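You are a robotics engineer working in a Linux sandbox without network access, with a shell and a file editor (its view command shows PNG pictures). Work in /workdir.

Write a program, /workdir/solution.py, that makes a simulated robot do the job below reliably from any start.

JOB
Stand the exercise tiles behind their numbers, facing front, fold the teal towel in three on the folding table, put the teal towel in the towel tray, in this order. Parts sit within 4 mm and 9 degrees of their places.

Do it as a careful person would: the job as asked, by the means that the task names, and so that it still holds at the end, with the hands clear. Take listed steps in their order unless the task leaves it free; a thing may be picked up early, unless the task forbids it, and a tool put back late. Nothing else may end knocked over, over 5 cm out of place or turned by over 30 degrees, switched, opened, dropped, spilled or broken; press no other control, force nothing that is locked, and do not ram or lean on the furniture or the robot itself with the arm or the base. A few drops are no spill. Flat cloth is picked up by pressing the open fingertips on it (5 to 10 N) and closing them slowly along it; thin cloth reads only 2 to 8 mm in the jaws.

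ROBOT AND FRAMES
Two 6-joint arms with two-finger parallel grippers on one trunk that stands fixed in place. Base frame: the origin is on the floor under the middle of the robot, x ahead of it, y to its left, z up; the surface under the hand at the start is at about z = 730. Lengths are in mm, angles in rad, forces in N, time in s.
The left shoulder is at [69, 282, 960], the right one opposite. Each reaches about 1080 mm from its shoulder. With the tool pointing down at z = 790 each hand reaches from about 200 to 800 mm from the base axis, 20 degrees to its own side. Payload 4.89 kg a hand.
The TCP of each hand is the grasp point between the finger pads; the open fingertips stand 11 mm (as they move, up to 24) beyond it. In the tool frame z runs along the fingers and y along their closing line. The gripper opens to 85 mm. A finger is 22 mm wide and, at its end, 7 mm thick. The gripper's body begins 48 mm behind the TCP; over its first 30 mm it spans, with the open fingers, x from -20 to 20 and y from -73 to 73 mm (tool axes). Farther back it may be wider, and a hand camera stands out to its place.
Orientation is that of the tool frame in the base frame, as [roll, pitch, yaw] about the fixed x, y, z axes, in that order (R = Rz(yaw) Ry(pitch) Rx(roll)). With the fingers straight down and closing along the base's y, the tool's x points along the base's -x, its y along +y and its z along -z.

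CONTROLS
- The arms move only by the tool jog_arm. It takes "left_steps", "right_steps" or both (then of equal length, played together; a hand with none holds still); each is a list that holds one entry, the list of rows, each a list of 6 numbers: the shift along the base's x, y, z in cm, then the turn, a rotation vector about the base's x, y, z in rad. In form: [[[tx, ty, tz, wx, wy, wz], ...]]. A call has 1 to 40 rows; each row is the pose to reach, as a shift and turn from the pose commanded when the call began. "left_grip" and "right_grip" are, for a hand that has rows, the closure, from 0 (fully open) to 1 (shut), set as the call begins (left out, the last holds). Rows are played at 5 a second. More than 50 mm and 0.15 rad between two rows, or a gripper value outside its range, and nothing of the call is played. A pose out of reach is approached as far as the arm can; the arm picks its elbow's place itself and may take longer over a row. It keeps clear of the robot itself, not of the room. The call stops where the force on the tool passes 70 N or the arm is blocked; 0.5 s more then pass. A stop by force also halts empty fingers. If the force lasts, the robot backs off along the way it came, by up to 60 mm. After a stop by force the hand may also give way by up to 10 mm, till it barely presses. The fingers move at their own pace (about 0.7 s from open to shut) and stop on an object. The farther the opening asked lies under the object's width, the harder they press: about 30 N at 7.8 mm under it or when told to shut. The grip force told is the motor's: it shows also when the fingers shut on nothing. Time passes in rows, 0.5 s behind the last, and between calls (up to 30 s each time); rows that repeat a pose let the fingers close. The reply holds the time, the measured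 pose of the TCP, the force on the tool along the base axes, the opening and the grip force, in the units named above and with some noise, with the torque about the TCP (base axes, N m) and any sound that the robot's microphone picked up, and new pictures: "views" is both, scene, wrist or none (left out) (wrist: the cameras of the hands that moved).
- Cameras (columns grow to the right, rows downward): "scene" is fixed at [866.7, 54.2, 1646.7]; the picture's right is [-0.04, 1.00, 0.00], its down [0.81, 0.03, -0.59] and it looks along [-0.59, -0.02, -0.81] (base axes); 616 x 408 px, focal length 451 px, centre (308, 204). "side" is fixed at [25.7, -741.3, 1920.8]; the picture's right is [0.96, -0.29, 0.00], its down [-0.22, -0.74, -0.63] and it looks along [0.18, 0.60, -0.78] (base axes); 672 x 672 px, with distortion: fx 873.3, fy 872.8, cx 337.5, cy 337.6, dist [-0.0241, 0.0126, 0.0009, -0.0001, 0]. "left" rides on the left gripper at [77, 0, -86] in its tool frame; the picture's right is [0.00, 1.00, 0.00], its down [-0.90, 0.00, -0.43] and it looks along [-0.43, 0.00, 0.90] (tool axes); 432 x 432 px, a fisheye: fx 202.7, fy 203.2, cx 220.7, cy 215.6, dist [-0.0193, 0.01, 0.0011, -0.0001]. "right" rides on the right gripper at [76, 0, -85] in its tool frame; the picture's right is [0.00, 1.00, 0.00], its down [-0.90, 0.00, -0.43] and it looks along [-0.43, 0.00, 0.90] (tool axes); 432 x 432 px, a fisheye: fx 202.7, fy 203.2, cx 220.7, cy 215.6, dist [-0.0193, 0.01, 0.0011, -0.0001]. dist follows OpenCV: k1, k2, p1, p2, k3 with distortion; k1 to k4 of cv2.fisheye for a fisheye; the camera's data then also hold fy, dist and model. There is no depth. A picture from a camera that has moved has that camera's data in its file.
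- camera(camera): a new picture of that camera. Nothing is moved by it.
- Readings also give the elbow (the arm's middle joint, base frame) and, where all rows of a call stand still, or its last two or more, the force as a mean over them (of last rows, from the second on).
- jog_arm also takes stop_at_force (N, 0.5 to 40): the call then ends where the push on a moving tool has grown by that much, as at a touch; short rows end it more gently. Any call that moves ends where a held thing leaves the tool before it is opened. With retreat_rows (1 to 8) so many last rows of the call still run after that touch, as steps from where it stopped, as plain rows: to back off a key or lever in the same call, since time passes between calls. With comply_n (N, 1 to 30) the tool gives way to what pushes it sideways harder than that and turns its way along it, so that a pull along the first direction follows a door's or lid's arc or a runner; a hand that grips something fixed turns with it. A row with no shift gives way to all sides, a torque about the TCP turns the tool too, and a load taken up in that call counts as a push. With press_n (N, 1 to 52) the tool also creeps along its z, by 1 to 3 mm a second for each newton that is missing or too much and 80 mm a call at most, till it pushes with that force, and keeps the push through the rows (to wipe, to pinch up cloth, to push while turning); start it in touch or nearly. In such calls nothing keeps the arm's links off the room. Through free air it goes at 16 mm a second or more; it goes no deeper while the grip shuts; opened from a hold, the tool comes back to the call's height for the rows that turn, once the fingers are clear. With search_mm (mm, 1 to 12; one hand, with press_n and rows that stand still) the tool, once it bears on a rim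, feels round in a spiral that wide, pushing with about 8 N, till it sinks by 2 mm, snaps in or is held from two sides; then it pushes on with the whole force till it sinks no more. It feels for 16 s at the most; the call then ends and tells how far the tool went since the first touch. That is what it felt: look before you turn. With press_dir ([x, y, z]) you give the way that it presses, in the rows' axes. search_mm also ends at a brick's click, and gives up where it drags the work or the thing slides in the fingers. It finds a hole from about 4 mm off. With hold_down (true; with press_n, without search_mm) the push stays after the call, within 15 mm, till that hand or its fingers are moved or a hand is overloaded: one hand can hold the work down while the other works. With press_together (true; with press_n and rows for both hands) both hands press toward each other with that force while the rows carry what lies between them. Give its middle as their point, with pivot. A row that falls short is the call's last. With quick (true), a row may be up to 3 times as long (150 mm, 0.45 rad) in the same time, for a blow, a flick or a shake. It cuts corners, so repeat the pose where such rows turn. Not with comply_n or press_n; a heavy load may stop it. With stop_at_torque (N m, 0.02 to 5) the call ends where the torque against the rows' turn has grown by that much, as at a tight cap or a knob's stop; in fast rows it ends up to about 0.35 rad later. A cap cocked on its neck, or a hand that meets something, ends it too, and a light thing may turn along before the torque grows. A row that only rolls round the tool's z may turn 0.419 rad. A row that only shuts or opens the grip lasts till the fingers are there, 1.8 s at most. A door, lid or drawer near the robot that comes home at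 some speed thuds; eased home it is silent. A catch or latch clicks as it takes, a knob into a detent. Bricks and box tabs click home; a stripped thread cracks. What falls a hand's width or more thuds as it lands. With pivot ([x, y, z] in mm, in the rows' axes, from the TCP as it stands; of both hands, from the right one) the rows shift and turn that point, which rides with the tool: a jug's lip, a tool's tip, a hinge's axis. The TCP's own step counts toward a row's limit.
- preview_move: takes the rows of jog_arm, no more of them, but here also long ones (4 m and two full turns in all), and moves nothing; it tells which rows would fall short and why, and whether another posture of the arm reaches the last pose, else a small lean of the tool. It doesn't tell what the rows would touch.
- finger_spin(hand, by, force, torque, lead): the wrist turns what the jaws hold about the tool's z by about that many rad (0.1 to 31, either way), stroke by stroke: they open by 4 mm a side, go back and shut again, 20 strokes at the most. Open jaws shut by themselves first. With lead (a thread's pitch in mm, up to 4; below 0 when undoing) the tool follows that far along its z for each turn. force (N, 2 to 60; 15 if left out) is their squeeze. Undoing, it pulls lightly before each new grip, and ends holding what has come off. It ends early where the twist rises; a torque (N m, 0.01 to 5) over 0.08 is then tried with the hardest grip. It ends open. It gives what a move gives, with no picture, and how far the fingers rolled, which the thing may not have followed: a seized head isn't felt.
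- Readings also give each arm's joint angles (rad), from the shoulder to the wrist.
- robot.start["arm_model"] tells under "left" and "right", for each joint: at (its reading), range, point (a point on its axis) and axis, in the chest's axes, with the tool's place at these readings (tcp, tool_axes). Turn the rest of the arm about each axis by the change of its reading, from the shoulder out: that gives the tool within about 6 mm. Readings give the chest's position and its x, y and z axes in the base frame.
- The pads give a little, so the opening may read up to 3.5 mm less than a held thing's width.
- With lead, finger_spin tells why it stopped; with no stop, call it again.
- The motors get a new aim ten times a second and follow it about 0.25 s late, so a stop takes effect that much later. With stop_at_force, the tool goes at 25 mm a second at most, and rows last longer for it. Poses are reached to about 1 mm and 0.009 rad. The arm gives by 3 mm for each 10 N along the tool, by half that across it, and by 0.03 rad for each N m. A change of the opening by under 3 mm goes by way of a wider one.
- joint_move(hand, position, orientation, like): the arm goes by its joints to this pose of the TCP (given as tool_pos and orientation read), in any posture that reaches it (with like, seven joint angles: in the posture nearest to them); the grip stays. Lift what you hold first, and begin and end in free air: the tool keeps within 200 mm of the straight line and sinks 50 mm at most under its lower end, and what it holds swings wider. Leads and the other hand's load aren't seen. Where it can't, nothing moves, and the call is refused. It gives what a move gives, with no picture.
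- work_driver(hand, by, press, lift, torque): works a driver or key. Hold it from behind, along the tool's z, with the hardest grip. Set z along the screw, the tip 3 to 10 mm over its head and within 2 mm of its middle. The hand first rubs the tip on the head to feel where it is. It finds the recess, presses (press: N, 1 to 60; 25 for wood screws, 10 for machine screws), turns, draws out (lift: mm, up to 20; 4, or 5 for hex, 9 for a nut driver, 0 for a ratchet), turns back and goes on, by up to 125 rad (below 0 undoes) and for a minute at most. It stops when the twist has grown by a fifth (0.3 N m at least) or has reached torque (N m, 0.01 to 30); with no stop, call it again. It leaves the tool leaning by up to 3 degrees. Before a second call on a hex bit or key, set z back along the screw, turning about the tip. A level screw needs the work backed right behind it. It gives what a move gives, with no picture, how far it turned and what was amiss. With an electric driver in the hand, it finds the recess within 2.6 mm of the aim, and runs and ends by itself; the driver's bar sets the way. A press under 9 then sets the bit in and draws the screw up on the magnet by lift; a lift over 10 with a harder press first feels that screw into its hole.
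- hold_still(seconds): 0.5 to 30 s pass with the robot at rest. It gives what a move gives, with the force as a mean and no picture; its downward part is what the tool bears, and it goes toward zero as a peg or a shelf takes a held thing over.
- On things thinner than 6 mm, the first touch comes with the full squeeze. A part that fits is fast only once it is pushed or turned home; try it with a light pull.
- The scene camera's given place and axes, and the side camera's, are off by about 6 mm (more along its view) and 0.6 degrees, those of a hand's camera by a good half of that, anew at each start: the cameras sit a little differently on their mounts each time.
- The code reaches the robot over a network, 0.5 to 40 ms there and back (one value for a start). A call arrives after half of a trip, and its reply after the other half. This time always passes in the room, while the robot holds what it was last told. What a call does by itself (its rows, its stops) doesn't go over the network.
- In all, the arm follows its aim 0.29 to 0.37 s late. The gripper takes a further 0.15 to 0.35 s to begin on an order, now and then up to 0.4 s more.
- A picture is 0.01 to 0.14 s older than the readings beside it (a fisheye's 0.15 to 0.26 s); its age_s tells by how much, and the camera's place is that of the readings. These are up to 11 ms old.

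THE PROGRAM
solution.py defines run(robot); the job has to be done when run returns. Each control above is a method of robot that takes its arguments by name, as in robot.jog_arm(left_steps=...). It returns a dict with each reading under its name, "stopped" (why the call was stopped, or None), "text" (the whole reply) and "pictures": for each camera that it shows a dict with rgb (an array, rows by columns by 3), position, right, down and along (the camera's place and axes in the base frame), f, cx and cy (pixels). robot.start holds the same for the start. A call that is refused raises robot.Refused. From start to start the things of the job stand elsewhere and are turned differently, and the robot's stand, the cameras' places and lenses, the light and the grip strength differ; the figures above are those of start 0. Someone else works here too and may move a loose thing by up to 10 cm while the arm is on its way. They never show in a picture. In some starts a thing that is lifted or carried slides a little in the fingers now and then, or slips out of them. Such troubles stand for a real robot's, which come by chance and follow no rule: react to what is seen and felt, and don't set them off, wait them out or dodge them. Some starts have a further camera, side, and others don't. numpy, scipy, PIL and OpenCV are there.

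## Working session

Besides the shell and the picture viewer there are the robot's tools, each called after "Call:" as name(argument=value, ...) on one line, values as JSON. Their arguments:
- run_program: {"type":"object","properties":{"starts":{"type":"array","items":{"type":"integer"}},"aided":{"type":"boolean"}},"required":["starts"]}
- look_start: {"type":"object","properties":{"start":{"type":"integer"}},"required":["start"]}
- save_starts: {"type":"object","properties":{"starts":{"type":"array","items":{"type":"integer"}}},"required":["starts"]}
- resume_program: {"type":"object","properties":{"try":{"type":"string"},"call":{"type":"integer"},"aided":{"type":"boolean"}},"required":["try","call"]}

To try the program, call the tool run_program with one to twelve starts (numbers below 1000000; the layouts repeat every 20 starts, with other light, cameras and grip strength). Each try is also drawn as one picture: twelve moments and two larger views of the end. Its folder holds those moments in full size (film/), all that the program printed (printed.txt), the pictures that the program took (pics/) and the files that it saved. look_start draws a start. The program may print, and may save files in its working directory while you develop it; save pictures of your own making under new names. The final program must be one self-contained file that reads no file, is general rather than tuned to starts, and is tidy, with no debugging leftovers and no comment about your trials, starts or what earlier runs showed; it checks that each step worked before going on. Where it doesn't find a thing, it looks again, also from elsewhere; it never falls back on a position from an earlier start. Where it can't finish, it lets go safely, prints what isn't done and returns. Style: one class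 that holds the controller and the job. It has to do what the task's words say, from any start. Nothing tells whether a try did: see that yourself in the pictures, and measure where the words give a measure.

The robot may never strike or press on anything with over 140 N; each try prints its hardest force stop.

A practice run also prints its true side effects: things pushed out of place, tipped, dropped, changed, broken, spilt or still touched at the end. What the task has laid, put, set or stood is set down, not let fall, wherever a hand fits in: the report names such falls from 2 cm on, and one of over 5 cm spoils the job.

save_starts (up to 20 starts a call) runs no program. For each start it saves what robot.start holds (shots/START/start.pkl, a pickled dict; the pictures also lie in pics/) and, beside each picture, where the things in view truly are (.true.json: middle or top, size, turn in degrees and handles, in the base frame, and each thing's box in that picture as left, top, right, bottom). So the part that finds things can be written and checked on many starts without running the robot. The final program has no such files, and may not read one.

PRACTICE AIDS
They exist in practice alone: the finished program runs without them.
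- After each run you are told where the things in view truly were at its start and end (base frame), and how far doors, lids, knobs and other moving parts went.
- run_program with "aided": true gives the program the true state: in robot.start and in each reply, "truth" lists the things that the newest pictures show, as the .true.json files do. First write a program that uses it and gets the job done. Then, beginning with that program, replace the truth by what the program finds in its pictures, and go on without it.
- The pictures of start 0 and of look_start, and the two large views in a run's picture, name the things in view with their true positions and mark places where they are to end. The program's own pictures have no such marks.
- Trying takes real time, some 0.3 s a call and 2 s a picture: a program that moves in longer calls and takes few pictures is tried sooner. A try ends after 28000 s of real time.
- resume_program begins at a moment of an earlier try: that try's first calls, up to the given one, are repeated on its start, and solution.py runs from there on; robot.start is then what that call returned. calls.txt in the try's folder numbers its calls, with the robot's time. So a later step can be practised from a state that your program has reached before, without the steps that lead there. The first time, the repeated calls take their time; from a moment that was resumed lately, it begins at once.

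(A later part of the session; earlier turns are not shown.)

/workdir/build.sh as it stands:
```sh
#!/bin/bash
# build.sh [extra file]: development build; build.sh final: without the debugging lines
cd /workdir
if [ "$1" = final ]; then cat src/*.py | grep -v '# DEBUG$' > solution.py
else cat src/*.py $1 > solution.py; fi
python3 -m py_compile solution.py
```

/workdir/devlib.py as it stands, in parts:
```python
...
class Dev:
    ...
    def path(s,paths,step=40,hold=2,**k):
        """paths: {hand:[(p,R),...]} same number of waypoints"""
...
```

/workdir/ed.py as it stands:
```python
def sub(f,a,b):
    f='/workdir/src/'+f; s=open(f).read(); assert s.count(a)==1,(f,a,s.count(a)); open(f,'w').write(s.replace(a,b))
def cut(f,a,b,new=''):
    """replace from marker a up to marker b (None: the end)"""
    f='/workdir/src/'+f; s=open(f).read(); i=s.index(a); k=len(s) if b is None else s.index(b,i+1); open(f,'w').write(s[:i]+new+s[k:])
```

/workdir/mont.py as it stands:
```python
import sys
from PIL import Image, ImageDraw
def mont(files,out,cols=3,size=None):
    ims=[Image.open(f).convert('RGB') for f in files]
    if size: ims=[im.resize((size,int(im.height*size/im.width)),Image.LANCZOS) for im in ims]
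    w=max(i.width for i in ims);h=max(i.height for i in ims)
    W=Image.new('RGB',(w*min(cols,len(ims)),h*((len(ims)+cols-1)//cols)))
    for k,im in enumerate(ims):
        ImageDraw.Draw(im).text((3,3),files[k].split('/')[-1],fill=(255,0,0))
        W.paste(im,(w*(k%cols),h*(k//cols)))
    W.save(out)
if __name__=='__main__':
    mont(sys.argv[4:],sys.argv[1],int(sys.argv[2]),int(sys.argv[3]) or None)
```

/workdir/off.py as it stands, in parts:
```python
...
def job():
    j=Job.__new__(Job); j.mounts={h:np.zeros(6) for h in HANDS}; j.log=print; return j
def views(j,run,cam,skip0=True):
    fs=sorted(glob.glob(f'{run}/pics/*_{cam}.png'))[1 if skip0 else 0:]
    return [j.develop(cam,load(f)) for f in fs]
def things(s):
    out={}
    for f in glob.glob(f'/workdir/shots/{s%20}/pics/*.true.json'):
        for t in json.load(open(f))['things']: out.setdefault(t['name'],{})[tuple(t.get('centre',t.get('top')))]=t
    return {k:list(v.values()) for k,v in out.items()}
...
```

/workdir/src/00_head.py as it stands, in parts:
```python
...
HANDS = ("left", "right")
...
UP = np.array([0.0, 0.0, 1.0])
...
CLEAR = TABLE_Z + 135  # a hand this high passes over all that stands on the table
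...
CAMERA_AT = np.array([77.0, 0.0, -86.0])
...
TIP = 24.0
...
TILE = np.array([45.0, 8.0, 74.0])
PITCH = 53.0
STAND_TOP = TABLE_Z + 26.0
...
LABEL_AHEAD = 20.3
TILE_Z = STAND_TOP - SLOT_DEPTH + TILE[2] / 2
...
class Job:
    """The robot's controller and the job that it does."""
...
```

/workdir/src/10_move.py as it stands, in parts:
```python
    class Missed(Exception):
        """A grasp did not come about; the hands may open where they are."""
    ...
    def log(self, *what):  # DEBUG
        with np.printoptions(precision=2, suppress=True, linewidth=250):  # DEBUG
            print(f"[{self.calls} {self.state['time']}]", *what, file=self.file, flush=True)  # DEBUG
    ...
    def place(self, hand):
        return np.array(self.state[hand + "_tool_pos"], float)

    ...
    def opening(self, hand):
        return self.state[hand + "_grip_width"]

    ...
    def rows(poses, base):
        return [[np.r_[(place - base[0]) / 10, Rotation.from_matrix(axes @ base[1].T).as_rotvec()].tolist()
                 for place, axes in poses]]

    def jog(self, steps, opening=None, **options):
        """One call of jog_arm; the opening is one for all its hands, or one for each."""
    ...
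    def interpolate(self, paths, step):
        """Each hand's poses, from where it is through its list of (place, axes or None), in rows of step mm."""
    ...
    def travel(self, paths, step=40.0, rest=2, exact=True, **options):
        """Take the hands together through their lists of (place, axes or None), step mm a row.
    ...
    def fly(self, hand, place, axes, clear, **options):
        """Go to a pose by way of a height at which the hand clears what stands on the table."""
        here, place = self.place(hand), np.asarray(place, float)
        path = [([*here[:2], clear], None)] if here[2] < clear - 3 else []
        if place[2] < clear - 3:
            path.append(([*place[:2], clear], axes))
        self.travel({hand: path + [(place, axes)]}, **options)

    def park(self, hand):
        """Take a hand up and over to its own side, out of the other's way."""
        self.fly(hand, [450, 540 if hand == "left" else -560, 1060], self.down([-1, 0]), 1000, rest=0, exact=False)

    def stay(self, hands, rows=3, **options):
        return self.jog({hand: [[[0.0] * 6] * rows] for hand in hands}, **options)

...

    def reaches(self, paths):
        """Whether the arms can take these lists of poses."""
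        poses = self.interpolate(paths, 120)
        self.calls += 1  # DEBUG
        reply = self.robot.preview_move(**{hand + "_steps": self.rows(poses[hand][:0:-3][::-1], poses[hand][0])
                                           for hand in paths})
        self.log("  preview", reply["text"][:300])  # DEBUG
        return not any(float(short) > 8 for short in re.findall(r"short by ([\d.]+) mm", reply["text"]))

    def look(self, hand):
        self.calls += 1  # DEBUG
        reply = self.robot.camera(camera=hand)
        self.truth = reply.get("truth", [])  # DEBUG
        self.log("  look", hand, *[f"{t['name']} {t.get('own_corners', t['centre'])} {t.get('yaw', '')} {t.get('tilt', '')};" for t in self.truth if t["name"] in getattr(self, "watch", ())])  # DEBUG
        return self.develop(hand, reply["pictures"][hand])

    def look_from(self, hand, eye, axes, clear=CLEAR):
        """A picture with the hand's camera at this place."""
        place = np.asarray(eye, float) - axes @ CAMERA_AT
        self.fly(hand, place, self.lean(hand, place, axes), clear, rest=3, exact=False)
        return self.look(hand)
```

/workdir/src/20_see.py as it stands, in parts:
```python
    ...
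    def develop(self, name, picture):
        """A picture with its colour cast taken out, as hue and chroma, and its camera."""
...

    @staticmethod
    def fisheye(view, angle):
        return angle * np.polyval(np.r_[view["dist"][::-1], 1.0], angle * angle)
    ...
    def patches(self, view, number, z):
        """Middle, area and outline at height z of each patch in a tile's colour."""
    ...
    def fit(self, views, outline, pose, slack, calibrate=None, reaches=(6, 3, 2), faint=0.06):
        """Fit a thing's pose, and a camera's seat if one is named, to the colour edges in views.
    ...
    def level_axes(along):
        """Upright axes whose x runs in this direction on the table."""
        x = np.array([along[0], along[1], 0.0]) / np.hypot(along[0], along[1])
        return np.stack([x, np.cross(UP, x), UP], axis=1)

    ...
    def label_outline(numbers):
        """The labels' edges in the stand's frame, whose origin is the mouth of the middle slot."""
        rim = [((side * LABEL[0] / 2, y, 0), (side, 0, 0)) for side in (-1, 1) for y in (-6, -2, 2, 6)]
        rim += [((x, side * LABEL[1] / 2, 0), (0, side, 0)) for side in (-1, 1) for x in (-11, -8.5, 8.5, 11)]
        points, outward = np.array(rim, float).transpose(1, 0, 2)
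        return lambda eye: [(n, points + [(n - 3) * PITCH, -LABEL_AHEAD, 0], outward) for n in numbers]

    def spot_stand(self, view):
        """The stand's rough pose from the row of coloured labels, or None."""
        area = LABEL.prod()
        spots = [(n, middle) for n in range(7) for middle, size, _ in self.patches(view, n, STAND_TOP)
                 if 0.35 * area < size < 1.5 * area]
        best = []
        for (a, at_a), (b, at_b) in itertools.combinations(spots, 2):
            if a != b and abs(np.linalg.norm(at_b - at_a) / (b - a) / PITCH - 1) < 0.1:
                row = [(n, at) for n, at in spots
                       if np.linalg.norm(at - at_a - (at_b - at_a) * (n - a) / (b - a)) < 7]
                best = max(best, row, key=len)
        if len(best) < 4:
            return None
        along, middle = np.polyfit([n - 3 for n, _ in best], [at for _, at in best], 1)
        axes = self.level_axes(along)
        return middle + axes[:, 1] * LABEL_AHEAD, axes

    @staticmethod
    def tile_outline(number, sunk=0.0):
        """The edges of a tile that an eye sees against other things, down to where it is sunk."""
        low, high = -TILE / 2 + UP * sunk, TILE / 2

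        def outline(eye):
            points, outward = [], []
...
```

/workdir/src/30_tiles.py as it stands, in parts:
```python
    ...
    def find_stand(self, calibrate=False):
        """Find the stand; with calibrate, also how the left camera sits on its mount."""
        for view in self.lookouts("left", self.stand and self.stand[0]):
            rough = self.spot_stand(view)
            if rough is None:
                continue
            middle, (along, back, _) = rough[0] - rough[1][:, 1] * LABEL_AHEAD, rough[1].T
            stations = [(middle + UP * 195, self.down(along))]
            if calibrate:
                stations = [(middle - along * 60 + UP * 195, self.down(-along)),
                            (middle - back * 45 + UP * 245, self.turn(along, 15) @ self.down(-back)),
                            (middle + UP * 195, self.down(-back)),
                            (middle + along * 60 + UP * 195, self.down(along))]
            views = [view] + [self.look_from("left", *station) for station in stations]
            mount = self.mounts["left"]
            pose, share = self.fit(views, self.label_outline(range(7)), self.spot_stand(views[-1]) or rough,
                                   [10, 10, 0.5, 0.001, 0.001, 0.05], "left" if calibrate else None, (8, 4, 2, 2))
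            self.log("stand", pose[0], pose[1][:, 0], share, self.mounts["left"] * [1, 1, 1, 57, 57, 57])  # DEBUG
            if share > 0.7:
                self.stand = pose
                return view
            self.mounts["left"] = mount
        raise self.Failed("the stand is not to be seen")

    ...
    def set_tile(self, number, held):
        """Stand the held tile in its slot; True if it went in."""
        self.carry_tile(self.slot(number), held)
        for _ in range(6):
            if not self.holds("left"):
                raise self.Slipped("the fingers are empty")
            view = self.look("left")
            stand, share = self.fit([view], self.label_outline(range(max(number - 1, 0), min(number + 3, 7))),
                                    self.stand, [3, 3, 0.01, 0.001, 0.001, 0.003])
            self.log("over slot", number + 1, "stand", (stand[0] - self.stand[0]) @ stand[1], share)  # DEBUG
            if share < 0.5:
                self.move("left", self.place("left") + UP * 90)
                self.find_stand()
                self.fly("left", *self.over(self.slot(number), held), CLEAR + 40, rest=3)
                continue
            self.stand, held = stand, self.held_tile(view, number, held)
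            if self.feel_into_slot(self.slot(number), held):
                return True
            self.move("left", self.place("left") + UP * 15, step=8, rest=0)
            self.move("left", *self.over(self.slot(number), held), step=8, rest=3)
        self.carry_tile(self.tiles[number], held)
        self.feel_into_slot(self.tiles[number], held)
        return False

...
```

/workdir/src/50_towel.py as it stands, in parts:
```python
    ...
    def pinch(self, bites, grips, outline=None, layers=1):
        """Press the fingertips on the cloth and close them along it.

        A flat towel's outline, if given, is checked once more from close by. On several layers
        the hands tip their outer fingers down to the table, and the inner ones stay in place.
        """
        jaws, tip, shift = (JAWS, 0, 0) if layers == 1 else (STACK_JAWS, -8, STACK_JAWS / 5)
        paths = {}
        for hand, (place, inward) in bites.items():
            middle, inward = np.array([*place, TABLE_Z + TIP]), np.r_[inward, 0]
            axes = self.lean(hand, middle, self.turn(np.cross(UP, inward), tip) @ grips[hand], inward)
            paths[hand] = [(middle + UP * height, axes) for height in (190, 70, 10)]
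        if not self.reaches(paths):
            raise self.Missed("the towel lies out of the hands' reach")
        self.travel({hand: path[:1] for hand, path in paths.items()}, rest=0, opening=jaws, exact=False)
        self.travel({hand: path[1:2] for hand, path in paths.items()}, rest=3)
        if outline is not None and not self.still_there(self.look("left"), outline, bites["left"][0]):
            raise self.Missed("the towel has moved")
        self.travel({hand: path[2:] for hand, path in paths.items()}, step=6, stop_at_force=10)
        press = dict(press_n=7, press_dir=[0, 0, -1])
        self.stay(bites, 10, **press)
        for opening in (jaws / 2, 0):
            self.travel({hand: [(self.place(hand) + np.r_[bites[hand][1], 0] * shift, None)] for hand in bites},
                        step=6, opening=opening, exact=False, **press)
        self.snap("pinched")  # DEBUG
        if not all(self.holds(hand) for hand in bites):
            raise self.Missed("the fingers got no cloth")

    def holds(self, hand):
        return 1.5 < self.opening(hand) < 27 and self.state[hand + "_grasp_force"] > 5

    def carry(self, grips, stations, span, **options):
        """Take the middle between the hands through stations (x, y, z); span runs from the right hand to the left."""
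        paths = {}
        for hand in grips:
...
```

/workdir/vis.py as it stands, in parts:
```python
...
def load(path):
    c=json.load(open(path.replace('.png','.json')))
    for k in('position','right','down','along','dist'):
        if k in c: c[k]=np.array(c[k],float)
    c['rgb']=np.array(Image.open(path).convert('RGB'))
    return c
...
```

```bash
cd /workdir && grep -h "hang\|corners\|span\|towel \[" runs/021_start1[046]/log.txt | cut -c1-260; cat > x6.py <<'EOF'
def run(robot):
    j = Job(robot)
    j.stay(HANDS, 3)
    j.stay(HANDS, 3, opening=0)
    j.stay(HANDS, 8, opening=0)
    j.stay(HANDS, 5, opening=0.5)
    j.stay(HANDS, 5, opening=0)
    j.stay(["left"], 1, opening=0)
    j.stay(["left"], 5, opening=4)
    j.stay(["left"], 5, opening=0)
    j.travel({h:[(j.place(h)+UP*200,None)] for h in HANDS})
    j.stay(HANDS, 8, opening=0)
    # long turn
    j.stay(HANDS, 4, opening=40)
    j.park("right")
    for name,deg in (("a",100),("b",-230)):
        rows=[[[0,0,0,0,0,float(np.radians(deg)*t)] for t in np.arange(1,36)/35]]
        print(robot.preview_move(left_steps=rows)["text"][:300])
        try: j.jog({"left":rows}); print(j.state["left_joint angles"])
        except robot.Refused as e: print("refused",e)
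    rows=[[[0,0,0,0,0,float((np.radians(230)*t+np.pi)%(2*np.pi)-np.pi)] for t in np.arange(1,36)/35]]
    print(robot.preview_move(left_steps=rows)["text"][:300])
    try: j.jog({"left":rows}); print(j.state["left_joint angles"])
    except robot.Refused as e: print("refused",e)
EOF
./build.sh x6.py
```

```text
[3 3.8]   look left teal towel [[349.0, -277.0, 733.0], [418.0, -352.0, 737.0], [436.0, -131.0, 743.0], [172.0, -191.0, 733.0]]  ;
[5 7.5]   look left teal towel [[349.0, -277.0, 733.0], [418.0, -352.0, 737.0], [436.0, -131.0, 743.0], [172.0, -191.0, 733.0]]  ;
[7 11.6]   look left teal towel [[349.0, -277.0, 733.0], [418.0, -352.0, 737.0], [436.0, -131.0, 743.0], [172.0, -191.0, 733.0]]  ;
[9 13.4]   look left teal towel [[349.0, -277.0, 733.0], [418.0, -352.0, 737.0], [436.0, -131.0, 743.0], [172.0, -191.0, 733.0]]  ;
[11 17.1]   look left teal towel [[349.0, -277.0, 733.0], [418.0, -352.0, 737.0], [436.0, -131.0, 743.0], [172.0, -191.0, 733.0]]  ;
[13 22.6]   look left teal towel [[349.0, -277.0, 733.0], [418.0, -352.0, 737.0], [436.0, -131.0, 743.0], [172.0, -191.0, 733.0]]  ;
[15 26.0]   look left teal towel [[349.0, -277.0, 733.0], [418.0, -352.0, 737.0], [436.0, -131.0, 743.0], [172.0, -191.0, 733.0]]  ;
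[17 28.1]   look left teal towel [[349.0, -277.0, 733.0], [418.0, -352.0, 737.0], [436.0, -131.0, 743.0], [172.0, -191.0, 733.0]]  ;
[17 28.1] towel [ 314.47 -241.4 ] [1.   0.04] [272.93 232.13] 43028 0.679
[17 28.1] corners ([403.0, -356.0], 5.2) ([454.0, -319.0], 2.9) ([438.0, -133.0], 2.3) ([173.0, -194.0], 1.0)
[17 28.1] hang [ 285.   -266.75 1225.  ] {'left': (array([ 422.93, -143.94]), array([-0.08, -1.  ])), 'right': (array([ 219.25, -161.21]), array([ 0.74, -0.67]))} 85.15275503601555 200.4115570880641
[27 60.5]   jog r [ 286.  -496.  1225.3] F[ 0.7  2.  -0.3] w4.9 g18.8 stopped in row 12 (right hand): the force on the tool changed by as much as was asked; the commanded pose now lies on the row's line, as far along as 
[27 60.5] span 224.39999999999998
[28 60.5] snap hanging ([[271, -514, 773], [312, -239, 789], [278, -264, 1174], [251, -532, 1194]], 1215.0, 0.06)
[37 84.5]   look left teal towel [[366.0, -522.0, 735.0], [397.0, -227.0, 737.0], [531.0, -263.0, 739.0], [485.0, -546.0, 737.0]]  ;
[39 86.2]   look left teal towel [[366.0, -522.0, 735.0], [397.0, -227.0, 737.0], [531.0, -263.0, 739.0], [485.0, -546.0, 737.0]]  ;
[39 86.2] towel [ 515.9  -392.53] [ 1.   -0.05] [284.52 313.89] 81068 0.908
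[39 86.2] corners ([367.0, -521.0], 0.2) ([495.0, -548.0], 9.7) ([651.0, -558.0], 1.5) ([656.0, -252.0], 0.0) ([397.0, -228.0], 0.2)
[39 86.2] hang [ 270.   -266.75 1200.  ] {'left': (array([ 406.12, -244.16]), array([ 0.98, -0.18])), 'right': (array([ 380.2 , -507.82]), array([ 1.  , -0.09]))} 5.6136201744760825 260.93304223333536
[49 111.1]   jog r [ 268.6 -546.2 1200.2] F[ 0.   2.2 -0.3] w4.1 g31.3 stopped in row 9 (right hand): the force on the tool changed by as much as was asked; the commanded pose now lies on the row's line, as far along as t
[49 111.1] span 273.1
[50 111.1] snap hanging ([[269, -552, 1190], [269, -256, 1177], [276, -239, 755], [258, -532, 734]], 1191.0, 0.06)
[59 135.0]   look left teal towel [[525.0, -548.0, 745.0], [508.0, -259.0, 740.0], [343.0, -231.0, 733.0], [322.0, -525.0, 734.0]]  ;
[61 136.7]   look left teal towel [[525.0, -548.0, 745.0], [508.0, -259.0, 740.0], [343.0, -231.0, 733.0], [322.0, -525.0, 734.0]]  ;
[61 136.7] towel [ 489.46 -392.24] [ 1.   -0.04] [325.72 311.96] 94566 0.931
[61 136.7] corners ([323.0, -525.0], 1.2) ([534.0, -549.0], 9.8) ([646.0, -544.0], 1.1) ([648.0, -244.0], 0.3) ([343.0, -231.0], 0.5)
[75 175.7]   look left teal towel [[507.0, -548.0, 743.0], [516.0, -262.0, 754.0], [667.0, -259.0, 733.0], [654.0, -550.0, 735.0]]  ;
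[77 177.4]   look left teal towel [[507.0, -548.0, 743.0], [516.0, -262.0, 754.0], [667.0, -259.0, 733.0], [654.0, -550.0, 735.0]]  ;
[77 177.4] towel [ 577.83 -398.27] [ 1.   -0.06] [170.93 313.25] 50086 0.935
[3 5.5]   look left teal towel [[349.0, -127.0, 733.0], [418.0, -203.0, 737.0], [436.0, 19.0, 743.0], [172.0, -41.0, 733.0]]  ;
[5 9.3]   look left teal towel [[349.0, -127.0, 733.0], [418.0, -203.0, 737.0], [436.0, 19.0, 743.0], [172.0, -41.0, 733.0]]  ;
[7 13.4]   look left teal towel [[349.0, -127.0, 733.0], [418.0, -203.0, 737.0], [436.0, 19.0, 743.0], [172.0, -41.0, 733.0]]  ;
[9 15.0]   look left teal towel [[349.0, -127.0, 733.0], [418.0, -203.0, 737.0], [436.0, 19.0, 743.0], [172.0, -41.0, 733.0]]  ;
[11 18.7]   look left teal towel [[349.0, -127.0, 733.0], [418.0, -203.0, 737.0], [436.0, 19.0, 743.0], [172.0, -41.0, 733.0]]  ;
[13 23.7]   look left teal towel [[349.0, -127.0, 733.0], [418.0, -203.0, 737.0], [436.0, 19.0, 743.0], [172.0, -41.0, 733.0]]  ;
[15 25.7]   look left teal towel [[349.0, -127.0, 733.0], [418.0, -203.0, 737.0], [436.0, 19.0, 743.0], [172.0, -41.0, 733.0]]  ;
[17 28.8]   look left teal towel [[349.0, -127.0, 733.0], [418.0, -203.0, 737.0], [436.0, 19.0, 743.0], [172.0, -41.0, 733.0]]  ;
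[19 30.8]   look left teal towel [[349.0, -127.0, 733.0], [418.0, -203.0, 737.0], [436.0, 19.0, 743.0], [172.0, -41.0, 733.0]]  ;
[19 30.8] towel [313.31 -92.71] [1.   0.07] [271.8  234.41] 43088 0.676
[19 30.8] corners ([406.0, -207.0], 5.1) ([455.0, -170.0], 2.9) ([437.0, 19.0], 1.9) ([170.0, -40.0], 0.5)
[19 30.8] hang [ 285.    -25.56 1225.  ] {'left': (array([422.9 ,   6.77]), array([-0., -1.])), 'right': (array([219.3 , -14.04]), array([ 0.65, -0.76]))} 84.16461861645868 200.6628746376225
[29 58.0]   jog r [ 284.8 -260.9 1225. ] F[0.1 2.1 0.5] w4.1 g31.0 stopped in row 15 (right hand): the force on the tool changed by as much as was asked; the commanded pose now lies on the row's line, as far along as 
[29 58.0] span 227.59999999999997
[30 58.0] snap hanging ([[279, -252, 772], [267, 24, 816], [285, -20, 1200], [264, -308, 1196]], 1216.0, 0.08)
[39 81.5]   look left teal towel [[375.0, -261.0, 734.0], [404.0, 35.0, 737.0], [490.0, -14.0, 738.0], [491.0, -306.0, 733.0]]  ;
[41 83.5]   look left teal towel [[375.0, -261.0, 734.0], [404.0, 35.0, 737.0], [490.0, -14.0, 738.0], [491.0, -306.0, 733.0]]  ;
[41 83.5] towel [ 527.12 -142.58] [ 1.   -0.08] [281.65 330.82] 81522 0.875
[41 83.5] corners ([495.0, -306.0], 4.2) ([657.0, -296.0], 0.6) ([654.0, 7.0], 0.8) ([403.0, 33.0], 0.2) ([377.0, -261.0], 0.1)
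[41 83.5] hang [ 270.    -25.56 1200.  ] {'left': (array([414.11,  18.39]), array([ 1. , -0.1])), 'right': (array([ 390.03, -247.71]), array([ 1.  , -0.09]))} 5.168866289751335 263.1870740798673
[51 106.6]   jog r [ 269.4 -300.7 1199.5] F[-0.9  2.7 -0.4] w4.3 g31.1 stopped in row 7 (right hand): the force on the tool changed by as much as was asked; the commanded pose now lies on the row's line, as far along as t
[51 106.6] span 269.0
[52 106.6] snap hanging ([[269, -315, 1178], [270, -11, 1175], [277, -18, 750], [283, -312, 751]], 1191.0, 0.05)
[61 130.6]   look left teal towel [[498.0, -304.0, 739.0], [507.0, -14.0, 739.0], [336.0, -12.0, 733.0], [335.0, -309.0, 733.0]]  ;
[63 132.6]   look left teal towel [[498.0, -304.0, 739.0], [507.0, -14.0, 739.0], [336.0, -12.0, 733.0], [335.0, -309.0, 733.0]]  ;
[63 132.6] towel [ 491. -162.] [1. 0.] [310. 300.] 90992 0.978
[63 132.6] corners ([336.0, -308.0], 0.0) ([644.0, -312.0], 0.4) ([647.0, -12.0], 0.5) ([337.0, -14.0], 0.4)
[77 166.1]   look left teal towel [[512.0, -303.0, 752.0], [510.0, -19.0, 742.0], [654.0, -12.0, 733.0], [655.0, -307.0, 736.0]]  ;
[79 168.1]   look left teal towel [[512.0, -303.0, 752.0], [510.0, -19.0, 742.0], [654.0, -12.0, 733.0], [655.0, -307.0, 736.0]]  ;
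[79 168.1] towel [ 571.55 -163.55] [1.   0.01] [163.04 308.14] 47612 0.948
[3 4.5]   look left teal towel [[449.0, -227.0, 733.0], [518.0, -303.0, 737.0], [536.0, -81.0, 743.0], [272.0, -141.0, 733.0]]  ;
[5 8.1]   look left teal towel [[449.0, -227.0, 733.0], [518.0, -303.0, 737.0], [536.0, -81.0, 743.0], [272.0, -141.0, 733.0]]  ;
[7 12.2]   look left teal towel [[449.0, -227.0, 733.0], [518.0, -303.0, 737.0], [536.0, -81.0, 743.0], [272.0, -141.0, 733.0]]  ;
[9 14.1]   look left teal towel [[449.0, -227.0, 733.0], [518.0, -303.0, 737.0], [536.0, -81.0, 743.0], [272.0, -141.0, 733.0]]  ;
[11 17.7]   look left teal towel [[449.0, -227.0, 733.0], [518.0, -303.0, 737.0], [536.0, -81.0, 743.0], [272.0, -141.0, 733.0]]  ;
[13 22.9]   look left teal towel [[449.0, -227.0, 733.0], [518.0, -303.0, 737.0], [536.0, -81.0, 743.0], [272.0, -141.0, 733.0]]  ;
[15 26.0]   look left teal towel [[449.0, -227.0, 733.0], [518.0, -303.0, 737.0], [536.0, -81.0, 743.0], [272.0, -141.0, 733.0]]  ;
[17 28.1]   look left teal towel [[449.0, -227.0, 733.0], [518.0, -303.0, 737.0], [536.0, -81.0, 743.0], [272.0, -141.0, 733.0]]  ;
[17 28.1] towel [ 415.26 -193.33] [1.   0.07] [271.36 235.92] 43250 0.676
[17 28.1] corners ([557.0, -270.0], 2.7) ([539.0, -82.0], 2.2) ([272.0, -144.0], 0.5)
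[17 28.1] hang [ 301.   -161.39 1225.  ] {'left': (array([524.55, -92.85]), array([-0.08, -1.  ])), 'right': (array([ 320.48, -113.13]), array([ 0.7 , -0.71]))} 84.32355876468287 201.07684749082256
[27 55.6]   jog r [ 300.  -396.4 1225.5] F[ 0.2  2.2 -0.3] w4.1 g20.2 stopped in row 15 (right hand): the force on the tool changed by as much as was asked; the commanded pose now lies on the row's line, as far along as 
[27 55.6] span 229.59999999999997
[28 55.6] snap hanging ([[291, -378, 777], [290, -104, 818], [298, -156, 1200], [270, -438, 1199]], 1217.0, 0.08)
[37 79.3]   look left teal towel [[390.0, -396.0, 734.0], [425.0, -100.0, 737.0], [508.0, -155.0, 738.0], [509.0, -448.0, 733.0]]  ;
[39 81.4]   look left teal towel [[390.0, -396.0, 734.0], [425.0, -100.0, 737.0], [508.0, -155.0, 738.0], [509.0, -448.0, 733.0]]  ;
[39 81.4] towel [ 546.1  -281.96] [ 1.   -0.09] [283.48 336.67] 81708 0.856
[39 81.4] corners ([394.0, -396.0], 0.1) ([512.0, -450.0], 2.3) ([676.0, -436.0], 0.9) ([670.0, -131.0], 1.1) ([426.0, -102.0], 0.2)
[39 81.4] hang [ 286.   -161.39 1200.  ] {'left': (array([ 435.56, -117.61]), array([ 0.99, -0.14])), 'right': (array([ 407.03, -383.11]), array([ 0.99, -0.11]))} 6.134542148234431 263.02861703221214
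[49 108.9]   jog r [ 285.8 -438.7 1201.1] F[ 1.   2.  -0.1] w6.0 g4.4 stopped in row 7 (right hand): the force on the tool changed by as much as was asked; the commanded pose now lies on the row's line, as far along as t
[49 108.9] span 271.1
[50 108.9] snap hanging ([[284, -452, 1177], [286, -150, 1173], [288, -160, 747], [298, -455, 752]], 1192.0, 0.04)
[59 131.8]   look left teal towel [[523.0, -444.0, 739.0], [530.0, -151.0, 740.0], [369.0, -144.0, 733.0], [359.0, -442.0, 733.0]]  ;
[61 133.8]   look left teal towel [[523.0, -444.0, 739.0], [530.0, -151.0, 740.0], [369.0, -144.0, 733.0], [359.0, -442.0, 733.0]]  ;
[61 133.8] towel [ 513.86 -297.11] [ 1.   -0.01] [308.6  301.21] 89310 0.961
[61 133.8] corners ([360.0, -441.0], 0.9) ([667.0, -445.0], 0.3) ([672.0, -150.0], 0.6) ([369.0, -146.0], 0.3)
[75 168.4]   look left teal towel [[531.0, -444.0, 752.0], [529.0, -153.0, 746.0], [677.0, -152.0, 739.0], [674.0, -448.0, 735.0]]  ;
[77 170.5]   look left teal towel [[531.0, -444.0, 752.0], [529.0, -153.0, 746.0], [677.0, -152.0, 739.0], [674.0, -448.0, 735.0]]  ;
[77 170.5] towel [ 595.87 -303.86] [ 1.   -0.02] [160.91 310.29] 47648 0.954
```

Call:
resume_program(try="023_start17", call=240)

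```text
start 17: the program ran to its end; ended at 429 s after 18 calls; force stops 0; side effects: none; picture: runs/024_start17/film.png
truly, at the start (base frame, mm): exercise stand middle [574.0, 25.0, 743.0], turned -89.0 degrees; exercise tile middle [656.0, -19.0, 777.0], turned -91.0 degrees; exercise tile middle [654.0, -125.0, 777.0], turned -91.0 degrees; exercise tile middle [659.0, 193.0, 777.0], turned -91.0 degrees; exercise tile middle [655.0, -72.0, 777.0], turned -91.0 degrees; exercise tile middle [658.0, 140.0, 777.0], turned -91.0 degrees; exercise tile middle [657.0, 34.0, 777.0], turned -91.0 degrees; exercise tile middle [657.0, 87.0, 777.0], turned -91.0 degrees; teal towel middle [401.0, -301.0, 750.0], its own corners [[399.0, -327.0, 733.0], [468.0, -402.0, 737.0], [486.0, -181.0, 743.0], [222.0, -241.0, 733.0]], 33% lying open; folding table top [635.0, -445.0, 730.0], turned -90.0 degrees; towel tray top [395.0, 75.0, 735.0], turned -90.0 degrees; tile holder middle [653.0, 34.0, 743.0], turned -91.0 degrees; towel tray middle [395.0, 75.0, 745.0], turned -90.0 degrees; thumb nut middle [579.0, 355.0, 737.0], turned -90.0 degrees; thumb nut middle [633.0, 355.0, 737.0], turned -90.0 degrees; thumb nut middle [525.0, 355.0, 737.0], turned -90.0 degrees
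truly, at the end (base frame, mm): exercise stand middle [573.0, 23.0, 743.0], turned -89.0 degrees; exercise tile middle [573.0, 182.0, 777.0], turned -89.0 degrees; exercise tile middle [575.0, 129.0, 777.0], turned -89.0 degrees; exercise tile middle [575.0, 75.0, 777.0], turned -89.0 degrees; exercise tile middle [577.0, 24.0, 777.0], turned -88.0 degrees; exercise tile middle [578.0, -31.0, 777.0], turned -88.0 degrees; exercise tile middle [580.0, -83.0, 777.0], turned -88.0 degrees; exercise tile middle [581.0, -137.0, 777.0], turned -89.0 degrees; teal towel middle [390.0, -429.0, 741.0], its own corners [[400.0, -178.0, 737.0], [445.0, -406.0, 733.0], [264.0, -591.0, 746.0], [322.0, -528.0, 754.0]], 57% lying open; folding table top [635.0, -445.0, 730.0], turned -90.0 degrees; towel tray top [395.0, 75.0, 735.0], turned -90.0 degrees; towel tray middle [395.0, 75.0, 745.0], turned -90.0 degrees; tile holder middle [652.0, 34.0, 743.0], turned -91.0 degrees; wash basket middle [847.0, -349.0, 772.0], turned -94.0 degrees
every row is in reach
[0.899, 0.815, 0.0, 0.899, 1.716, 1.571, 1.173]
every row is in reach
[0.897, 0.819, 0.0, 0.89, 1.705, 1.569, -2.843]
left hand would fall short: row 28, 29, 30, 31, 32, 33, 34, 35 (row 28: joint 6 at its end (1 is at the shoulder); short by 1.0 mm and 2.845 rad; another posture of the arm reaches the last pose)
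[0.899, 0.817, 0.0, 0.895, 1.712, 1.573, 1.176]
```

```bash
cd /workdir && cut -c1-200 runs/024_start17/log.txt
```

```text
[1 369.7]   jog l [ 453.2 -288.3  757.2] F[ 0.85 -0.32  7.16] w4.0 g5.3 r [ 332.4 -518.3  758.3] F[-0.54 -0.13  6.95] w5.6 g24.3 
[2 370.9]   jog l [ 453.2 -288.3  757.2] F[0.53 0.04 7.15] w4.0 g5.5 r [ 332.4 -518.3  758.3] F[-0.87  0.13  6.88] w5.6 g24.5 
[3 373.1]   jog l [ 453.2 -288.3  757.2] F[ 0.64 -0.37  6.98] w4.0 g5.7 r [ 332.5 -518.3  758.3] F[-0.6  -0.03  6.77] w5.6 g24.6 
[4 379.6]   jog l [ 453.2 -288.3  757.2] F[ 0.65 -0.33  6.97] w4.0 g6.0 r [ 332.5 -518.3  758.3] F[-0.5   0.01  6.77] w5.6 g24.4 
[5 386.0]   jog l [ 453.2 -288.3  757.2] F[ 0.74 -0.32  7.1 ] w4.0 g5.6 r [ 332.5 -518.3  758.3] F[-0.35  0.07  6.79] w5.6 g24.6 
[6 386.8]   jog l [ 453.2 -288.3  757.2] F[ 0.86 -0.51  6.77] w4.0 g6.2 
[7 389.2]   jog l [ 452.9 -288.3  758.6] F[-0.32 -0.08  1.29] w4.0 g4.6 
[8 395.6]   jog l [ 452.9 -288.3  758.6] F[-0.25 -0.27  1.37] w4.0 g4.7 
[9 397.7]   jog l [ 449.1 -287.7  952.8] F[0.01 0.4  0.24] w4.0 g4.7 r [ 332.  -518.6  955. ] F[-0.56  0.33  0.42] w4.8 g38.6 
[10 399.9]   jog l [ 449.2 -287.7  952.8] F[-0.02 -0.24  0.  ] w4.0 g4.4 r [ 332.1 -518.7  955. ] F[ 0.09  0.04 -0.15] w4.8 g38.4 
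[11 401.9]   jog l [ 449.2 -287.7  952.7] F[ 0.05  0.02 -0.09] w39.9 g0.0 r [ 332.1 -518.7  955. ] F[-0.15  0.03 -0.33] w39.9 g0.1 
[12 406.3]   jog r [ 450.3 -559.8 1059.1] F[ 0.   0.4 -0.7] w39.9 g0.1 
[13 413.9]   jog l [ 452.  -287.7  953.3] F[-0.2 -0.7  0.1] w39.9 g0.1 
[14 421.6]   jog l [ 452.1 -287.7  953.2] F[-0.2  0.   0.3] w39.9 g0.1 
[15 429.2]   jog l [ 452.2 -287.9  953.9] F[-0.4  1.2  0.3] w39.9 g0.1 
```

```bash
cd /workdir && cat devlib.py | head -40; cd runs/023_start11/pics && python3 /workdir/mont.py /workdir/pics/m.png 3 430 170_left.png 174_left.png 176_left.png 178_left.png 181_left.png 183_left.png; cd /workdir; ls pics/m.png
```

```text
import numpy as np, pickle, time
from scipy.spatial.transform import Rotation as Rot
DOWN=np.array([[-1,0,0],[0,1,0],[0,0,-1.]])
def Rz(a): return Rot.from_euler('z',a,degrees=True).as_matrix()
def Ry(a): return Rot.from_euler('y',a,degrees=True).as_matrix()
def Rx(a): return Rot.from_euler('x',a,degrees=True).as_matrix()
class Dev:
    def __init__(s,robot):
        s.r=robot; s.last=robot.start; s.n=0
    def pos(s,h): return np.array(s.last[h+'_tool_pos'],float)
    def rot(s,h): return Rot.from_euler('xyz',s.last[h+'_orientation']).as_matrix()
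    def call(s,name='jog_arm',**k):
        r=getattr(s.r,name)(**k); s.n+=1
        if 'left_tool_pos' in r:
            s.last=r
            hs=[h for h in('left','right') if h+'_steps' in k] or ['left','right']
            print(s.n,'t',r['time'],*[f"| {h[0]} {r[h+'_tool_pos']} F{r.get(h+'_mean force',r[h+'_force'])} w{r[h+'_grip_width']} g{r[h+'_grasp_force']}" for h in hs],(r["stopped"] or "")[:110],
              [l for l in r["text"].split("\n") if not l.startswith(("left","right","chest","time","stopped in row"))] or '')
        return r
    def path(s,paths,step=40,hold=2,**k):
        """paths: {hand:[(p,R),...]} same number of waypoints"""
        hs=list(paths); rows={h:[] for h in hs}
        cur={h:(s.pos(h),s.rot(h)) for h in hs}
        for i in range(len(paths[hs[0]])):
            tg={}
            for h in hs:
                p,R=paths[h][i]; tg[h]=(np.array(p,float),cur[h][1] if R is None else R)
            n=max(int(max(1,np.ceil(np.linalg.norm(tg[h][0]-cur[h][0])/step),np.ceil(Rot.from_matrix(tg[h][1]@cur[h][1].T).magnitude()/.13))) for h in hs)
            for h in hs:
                w=Rot.from_matrix(tg[h][1]@cur[h][1].T).as_rotvec()
                for j in range(1,n+1):
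                    rows[h].append((cur[h][0]+(tg[h][0]-cur[h][0])*j/n,Rot.from_rotvec(w*j/n).as_matrix()@cur[h][1]))
            cur=tg
        for h in hs: rows[h]+=[rows[h][-1]]*hold
        N=len(rows[hs[0]]); views=k.pop('views',None)
        base={h:(s.pos(h),s.rot(h)) for h in hs}
        for a in range(0,N,40):
            kk=dict(k)
            for h in hs:
                kk[h+'_steps']=[[[float(v) for v in np.r_[(p-base[h][0])/10,Rot.from_matrix(R@base[h][1].T).as_rotvec()]] for p,R in rows[h][a:a+40]]]
pics/m.png
```

View /workdir/pics/m.png

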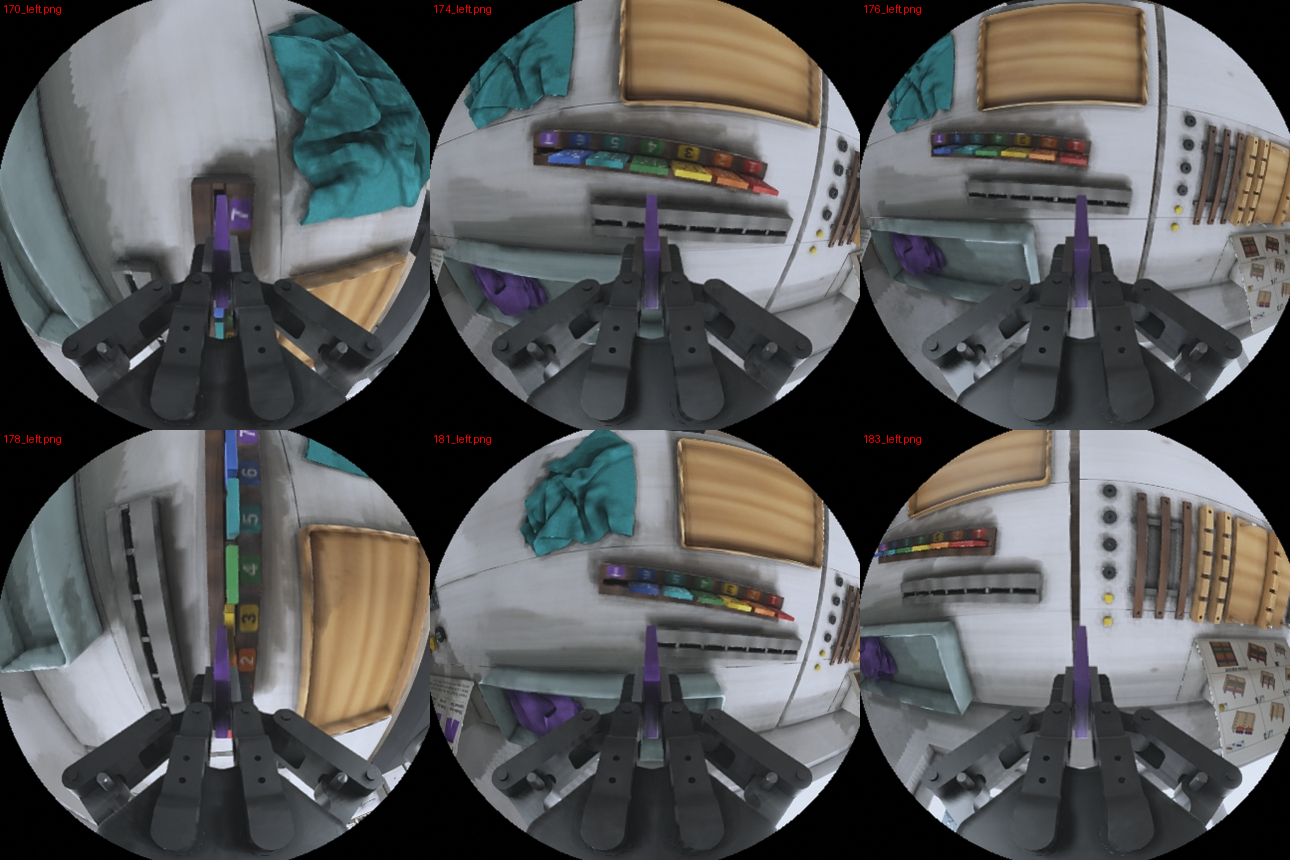

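```bash
cd /workdir && cat off.py ed.py; cat > /tmp/e.py <<'EOF'
import sys; sys.path.insert(0,'/workdir')
from ed import *
cut('20_see.py','    def spot_stand(self, view):','    @staticmethod\n    def tile_outline','''    def spot_stand(self, view):
        """The stand's pose from the row of coloured labels, or of the tiles that stand behind them; or None."""
        best, score = None, 0.3
        for z, ahead, largest in ((STAND_TOP, LABEL_AHEAD, 1000), (TILE_Z + 10, 0, 9000)):
            spots = [(n, middle) for n in range(7) for middle, area, _ in self.patches(view, n, z)
                     if 200 < area < largest]
            rows = [[(n, at) for n, at in spots if np.linalg.norm(at - at_a - (at_b - at_a) * (n - a) / (b - a)) < 7]
                    for (a, at_a), (b, at_b) in itertools.combinations(spots, 2)
                    if a != b and abs(np.linalg.norm(at_b - at_a) / (b - a) / PITCH - 1) < 0.1]
            row = max(rows, key=len, default=[])
            if len(row) < 3:
                continue
            along, middle = np.polyfit([n - 3 for n, _ in row], [at for _, at in row], 1)
            axes = self.level_axes(along)
            pose = np.r_[middle[:2], STAND_TOP] + axes[:, 1] * ahead, axes
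            pose, share = self.fit([view], self.label_outline(range(7)), pose,
                                   [10, 10, 0.01, 0.001, 0.001, 0.05], reaches=(8, 4, 2))
            if share > score:
                best, score = pose, share
        self.score = score  # DEBUG
        return best

''')
sub('30_tiles.py','range(max(number - 1, 0), min(number + 3, 7))','range(number, min(number + 3, 7))')
sub('10_move.py','''        return [[np.r_[(place - base[0]) / 10, Rotation.from_matrix(axes @ base[1].T).as_rotvec()].tolist()
                 for place, axes in poses]]
''','''        """Poses as rows from a base pose; their turns run on past half a turn without a jump."""
        rows, last = [], np.zeros(3)
        for place, axes in poses:
            turn = Rotation.from_matrix(axes @ base[1].T).as_rotvec()
            other_way = turn * (1 - 2 * np.pi / max(np.linalg.norm(turn), 1e-9))
            last = min(turn, other_way, key=lambda way: np.linalg.norm(way - last) + 9 * (not way.any() and turn.any()))
            rows.append(np.r_[(place - base[0]) / 10, last].tolist())
        return [rows]
''')
sub('10_move.py','''            last = min(turn, other_way, key=lambda way: np.linalg.norm(way - last) + 9 * (not way.any() and turn.any()))
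''','''            last = min(turn, other_way, key=lambda way: np.linalg.norm(way - last))
''')
sub('50_towel.py','''    def holds(self, hand):
        return 1.5 < self.opening(hand) < 27 and self.state[hand + "_grasp_force"] > 5

''','')
sub('10_move.py','''    @staticmethod
    def unit(vector):''','''    def holds(self, hand):
        """Whether the fingers stand shut on something; they are never left this narrow on nothing."""
        return 1.0 < self.opening(hand) < 21

    @staticmethod
    def unit(vector):''')
sub('10_move.py','''        place = np.asarray(eye, float) - axes @ CAMERA_AT
        self.fly(''','''        place = np.asarray(eye, float) - axes @ CAMERA_AT
        if self.holds(hand):
            clear = max(clear, CLEAR + TILE[2] - TIP)
            place[2] = max(place[2], clear)
        self.fly(''')
EOF
python3 /tmp/e.py && ./build.sh empty.py
```

```text
import glob,json,re,numpy as np,cv2,time
from vis import load,save
exec(''.join(open(f).read() for f in sorted(glob.glob('/workdir/src/*.py'))))
def job():
    j=Job.__new__(Job); j.mounts={h:np.zeros(6) for h in HANDS}; j.log=print; return j
def views(j,run,cam,skip0=True):
    fs=sorted(glob.glob(f'{run}/pics/*_{cam}.png'))[1 if skip0 else 0:]
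    return [j.develop(cam,load(f)) for f in fs]
def things(s):
    out={}
    for f in glob.glob(f'/workdir/shots/{s%20}/pics/*.true.json'):
        for t in json.load(open(f))['things']: out.setdefault(t['name'],{})[tuple(t.get('centre',t.get('top')))]=t
    return {k:list(v.values()) for k,v in out.items()}
np.set_printoptions(precision=2,suppress=True,linewidth=200)
def sub(f,a,b):
    f='/workdir/src/'+f; s=open(f).read(); assert s.count(a)==1,(f,a,s.count(a)); open(f,'w').write(s.replace(a,b))
def cut(f,a,b,new=''):
    """replace from marker a up to marker b (None: the end)"""
    f='/workdir/src/'+f; s=open(f).read(); i=s.index(a); k=len(s) if b is None else s.index(b,i+1); open(f,'w').write(s[:i]+new+s[k:])
```

```bash
cd /workdir && cat > t10.py <<'EOF'
from off import *
j=job()
def tr(s): 
    t=things(s)['exercise stand'][0]; return np.array(t['centre'][:2])
for f in ['174','176','178','181','183','185','187','190']:
    p=f'runs/023_start11/pics/{f}_left.png'
    t=time.time(); r=j.spot_stand(j.develop('left',load(p))); print(f, r and (r[0].round(1), r[1][:2,0]), round(j.score,2), round(time.time()-t,2))
print(tr(11))
for run in sorted(glob.glob('runs/015_*')+glob.glob('runs/012_*')):
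    s=int(run.split('start')[1]); fs=sorted(glob.glob(run+'/pics/*_left.png'))
    out=[]
    for p in fs[1:2]+fs[5:6]:
        r=j.spot_stand(j.develop('left',load(p))); out.append((r and (r[0][:2]-tr(s)).round(1).tolist(), round(float(j.score),2)))
    print(run,out)
EOF
python3 t10.py
```

```text
174 (array([542.2,  -2.2, 756. ]), array([-0.14, -0.99])) 0.84 0.21
176 (array([542.7,  -0.6, 756. ]), array([-0.14, -0.99])) 0.82 0.22
178 (array([541.4,  -3.1, 756. ]), array([-0.13, -0.99])) 0.5 0.17
181 (array([541. ,  -2.5, 756. ]), array([-0.14, -0.99])) 0.87 0.22
183 None 0.3 0.23
185 None 0.3 0.15
187 (array([541.1,   1.3, 756. ]), array([-0.13, -0.99])) 0.74 0.17
190 (array([542. ,  -2.3, 756. ]), array([-0.13, -0.99])) 0.43 0.18
[539.  -2.]
runs/012_start0 [([8.1, 3.0], 0.99), ([1.6, 2.1], 0.68)]
runs/012_start1 [([3.8, -2.4], 1.0), ([4.8, -2.0], 0.91)]
runs/012_start2 [([-0.8, 1.2], 0.98), ([3.6, -2.9], 0.65)]
runs/012_start3 [([7.9, -1.6], 0.99), ([6.8, 3.4], 0.83)]
runs/012_start4 [([-0.7, -1.3], 0.97), ([0.5, 0.3], 0.87)]
runs/012_start5 [([-2.9, -0.7], 0.92), ([4.5, -5.3], 0.72)]
runs/012_start6 [([4.2, 1.1], 1.0), ([3.6, 1.7], 0.96)]
runs/012_start7 [([5.1, -3.6], 0.78), ([4.1, 2.4], 0.37)]
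runs/012_start8 [([2.9, -1.8], 1.0), ([3.5, -1.0], 0.97)]
runs/012_start9 [([4.8, 1.7], 0.99)]
runs/015_start10 [([5.9, -1.6], 0.99), ([4.2, 2.3], 0.76)]
runs/015_start11 [([4.8, 2.9], 0.96), ([3.0, 0.4], 0.84)]
runs/015_start12 [([3.3, -0.1], 0.98), ([3.9, 0.5], 0.78)]
runs/015_start13 [([-0.3, -0.1], 0.82), ([3.3, -1.7], 0.54)]
runs/015_start14 [([1.4, -0.4], 0.97), ([3.6, -2.5], 0.89)]
runs/015_start15 [([6.9, 0.7], 0.91), ([3.4, 1.2], 0.6)]
runs/015_start16 [([-0.9, -1.5], 0.97), ([5.3, -2.5], 0.81)]
runs/015_start17 [([3.5, -4.8], 1.0), ([5.7, -0.8], 1.0)]
runs/015_start18 [([4.2, -0.9], 1.0), ([4.6, -1.0], 0.86)]
runs/015_start19 [([6.0, -5.4], 0.96), ([7.2, 1.9], 0.7)]
runs/015_start21 [([5.2, 1.2], 0.92), ([2.3, -1.1], 0.62)]
runs/015_start9 [([5.0, 1.8], 0.98), ([3.8, 0.4], 0.99)]
```

```bash
cd /workdir && cat > /tmp/e.py <<'EOF'
import sys; sys.path.insert(0,'/workdir')
from ed import *
cut('10_move.py','    def reaches(self, paths):','    def look(self, hand):','''    def reaches(self, paths):
        """Whether the arms get to the ends of these lists of poses."""
        poses = self.interpolate(paths, 120)
        steps = {hand + "_steps": self.rows(poses[hand][:0:-3][::-1], poses[hand][0]) for hand in paths}
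        self.calls += 1  # DEBUG
        text = self.robot.preview_move(**steps)["text"]
        self.log("  preview", text[:300])  # DEBUG
        last = max(len(rows[0]) for rows in steps.values())
        return not re.search(rf"fall short: row [\\d, ]*\\b{last} \\(", text)

''')
sub('30_tiles.py','''            if share > 0.7:
                self.stand = pose''','''            if share > 0.55:
                self.stand = pose''')
sub('30_tiles.py','''self.fit(views, self.label_outline(range(7)), self.spot_stand(views[-1]) or rough,''','''self.fit(views, self.label_outline(range(7)), self.spot_stand(views[-1]) or rough,''')
sub('50_towel.py','''        self.travel({hand: path[1:2] for hand, path in paths.items()}, rest=3)
''','''        self.travel({hand: path[1:2] for hand, path in paths.items()}, rest=3, exact=False)
        if any(np.linalg.norm(self.place(hand) - path[1][0]) > 10 for hand, path in paths.items()):
            raise self.Missed("the hands do not get to the towel")
''')
sub('50_towel.py','''        self.travel({hand: path[2:] for hand, path in paths.items()}, step=6, stop_at_force=10)''','''        self.travel({hand: path[2:] for hand, path in paths.items()}, step=6, stop_at_force=10, exact=False)''')
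EOF
python3 /tmp/e.py && ./build.sh empty.py
```

```text
(no output)
```

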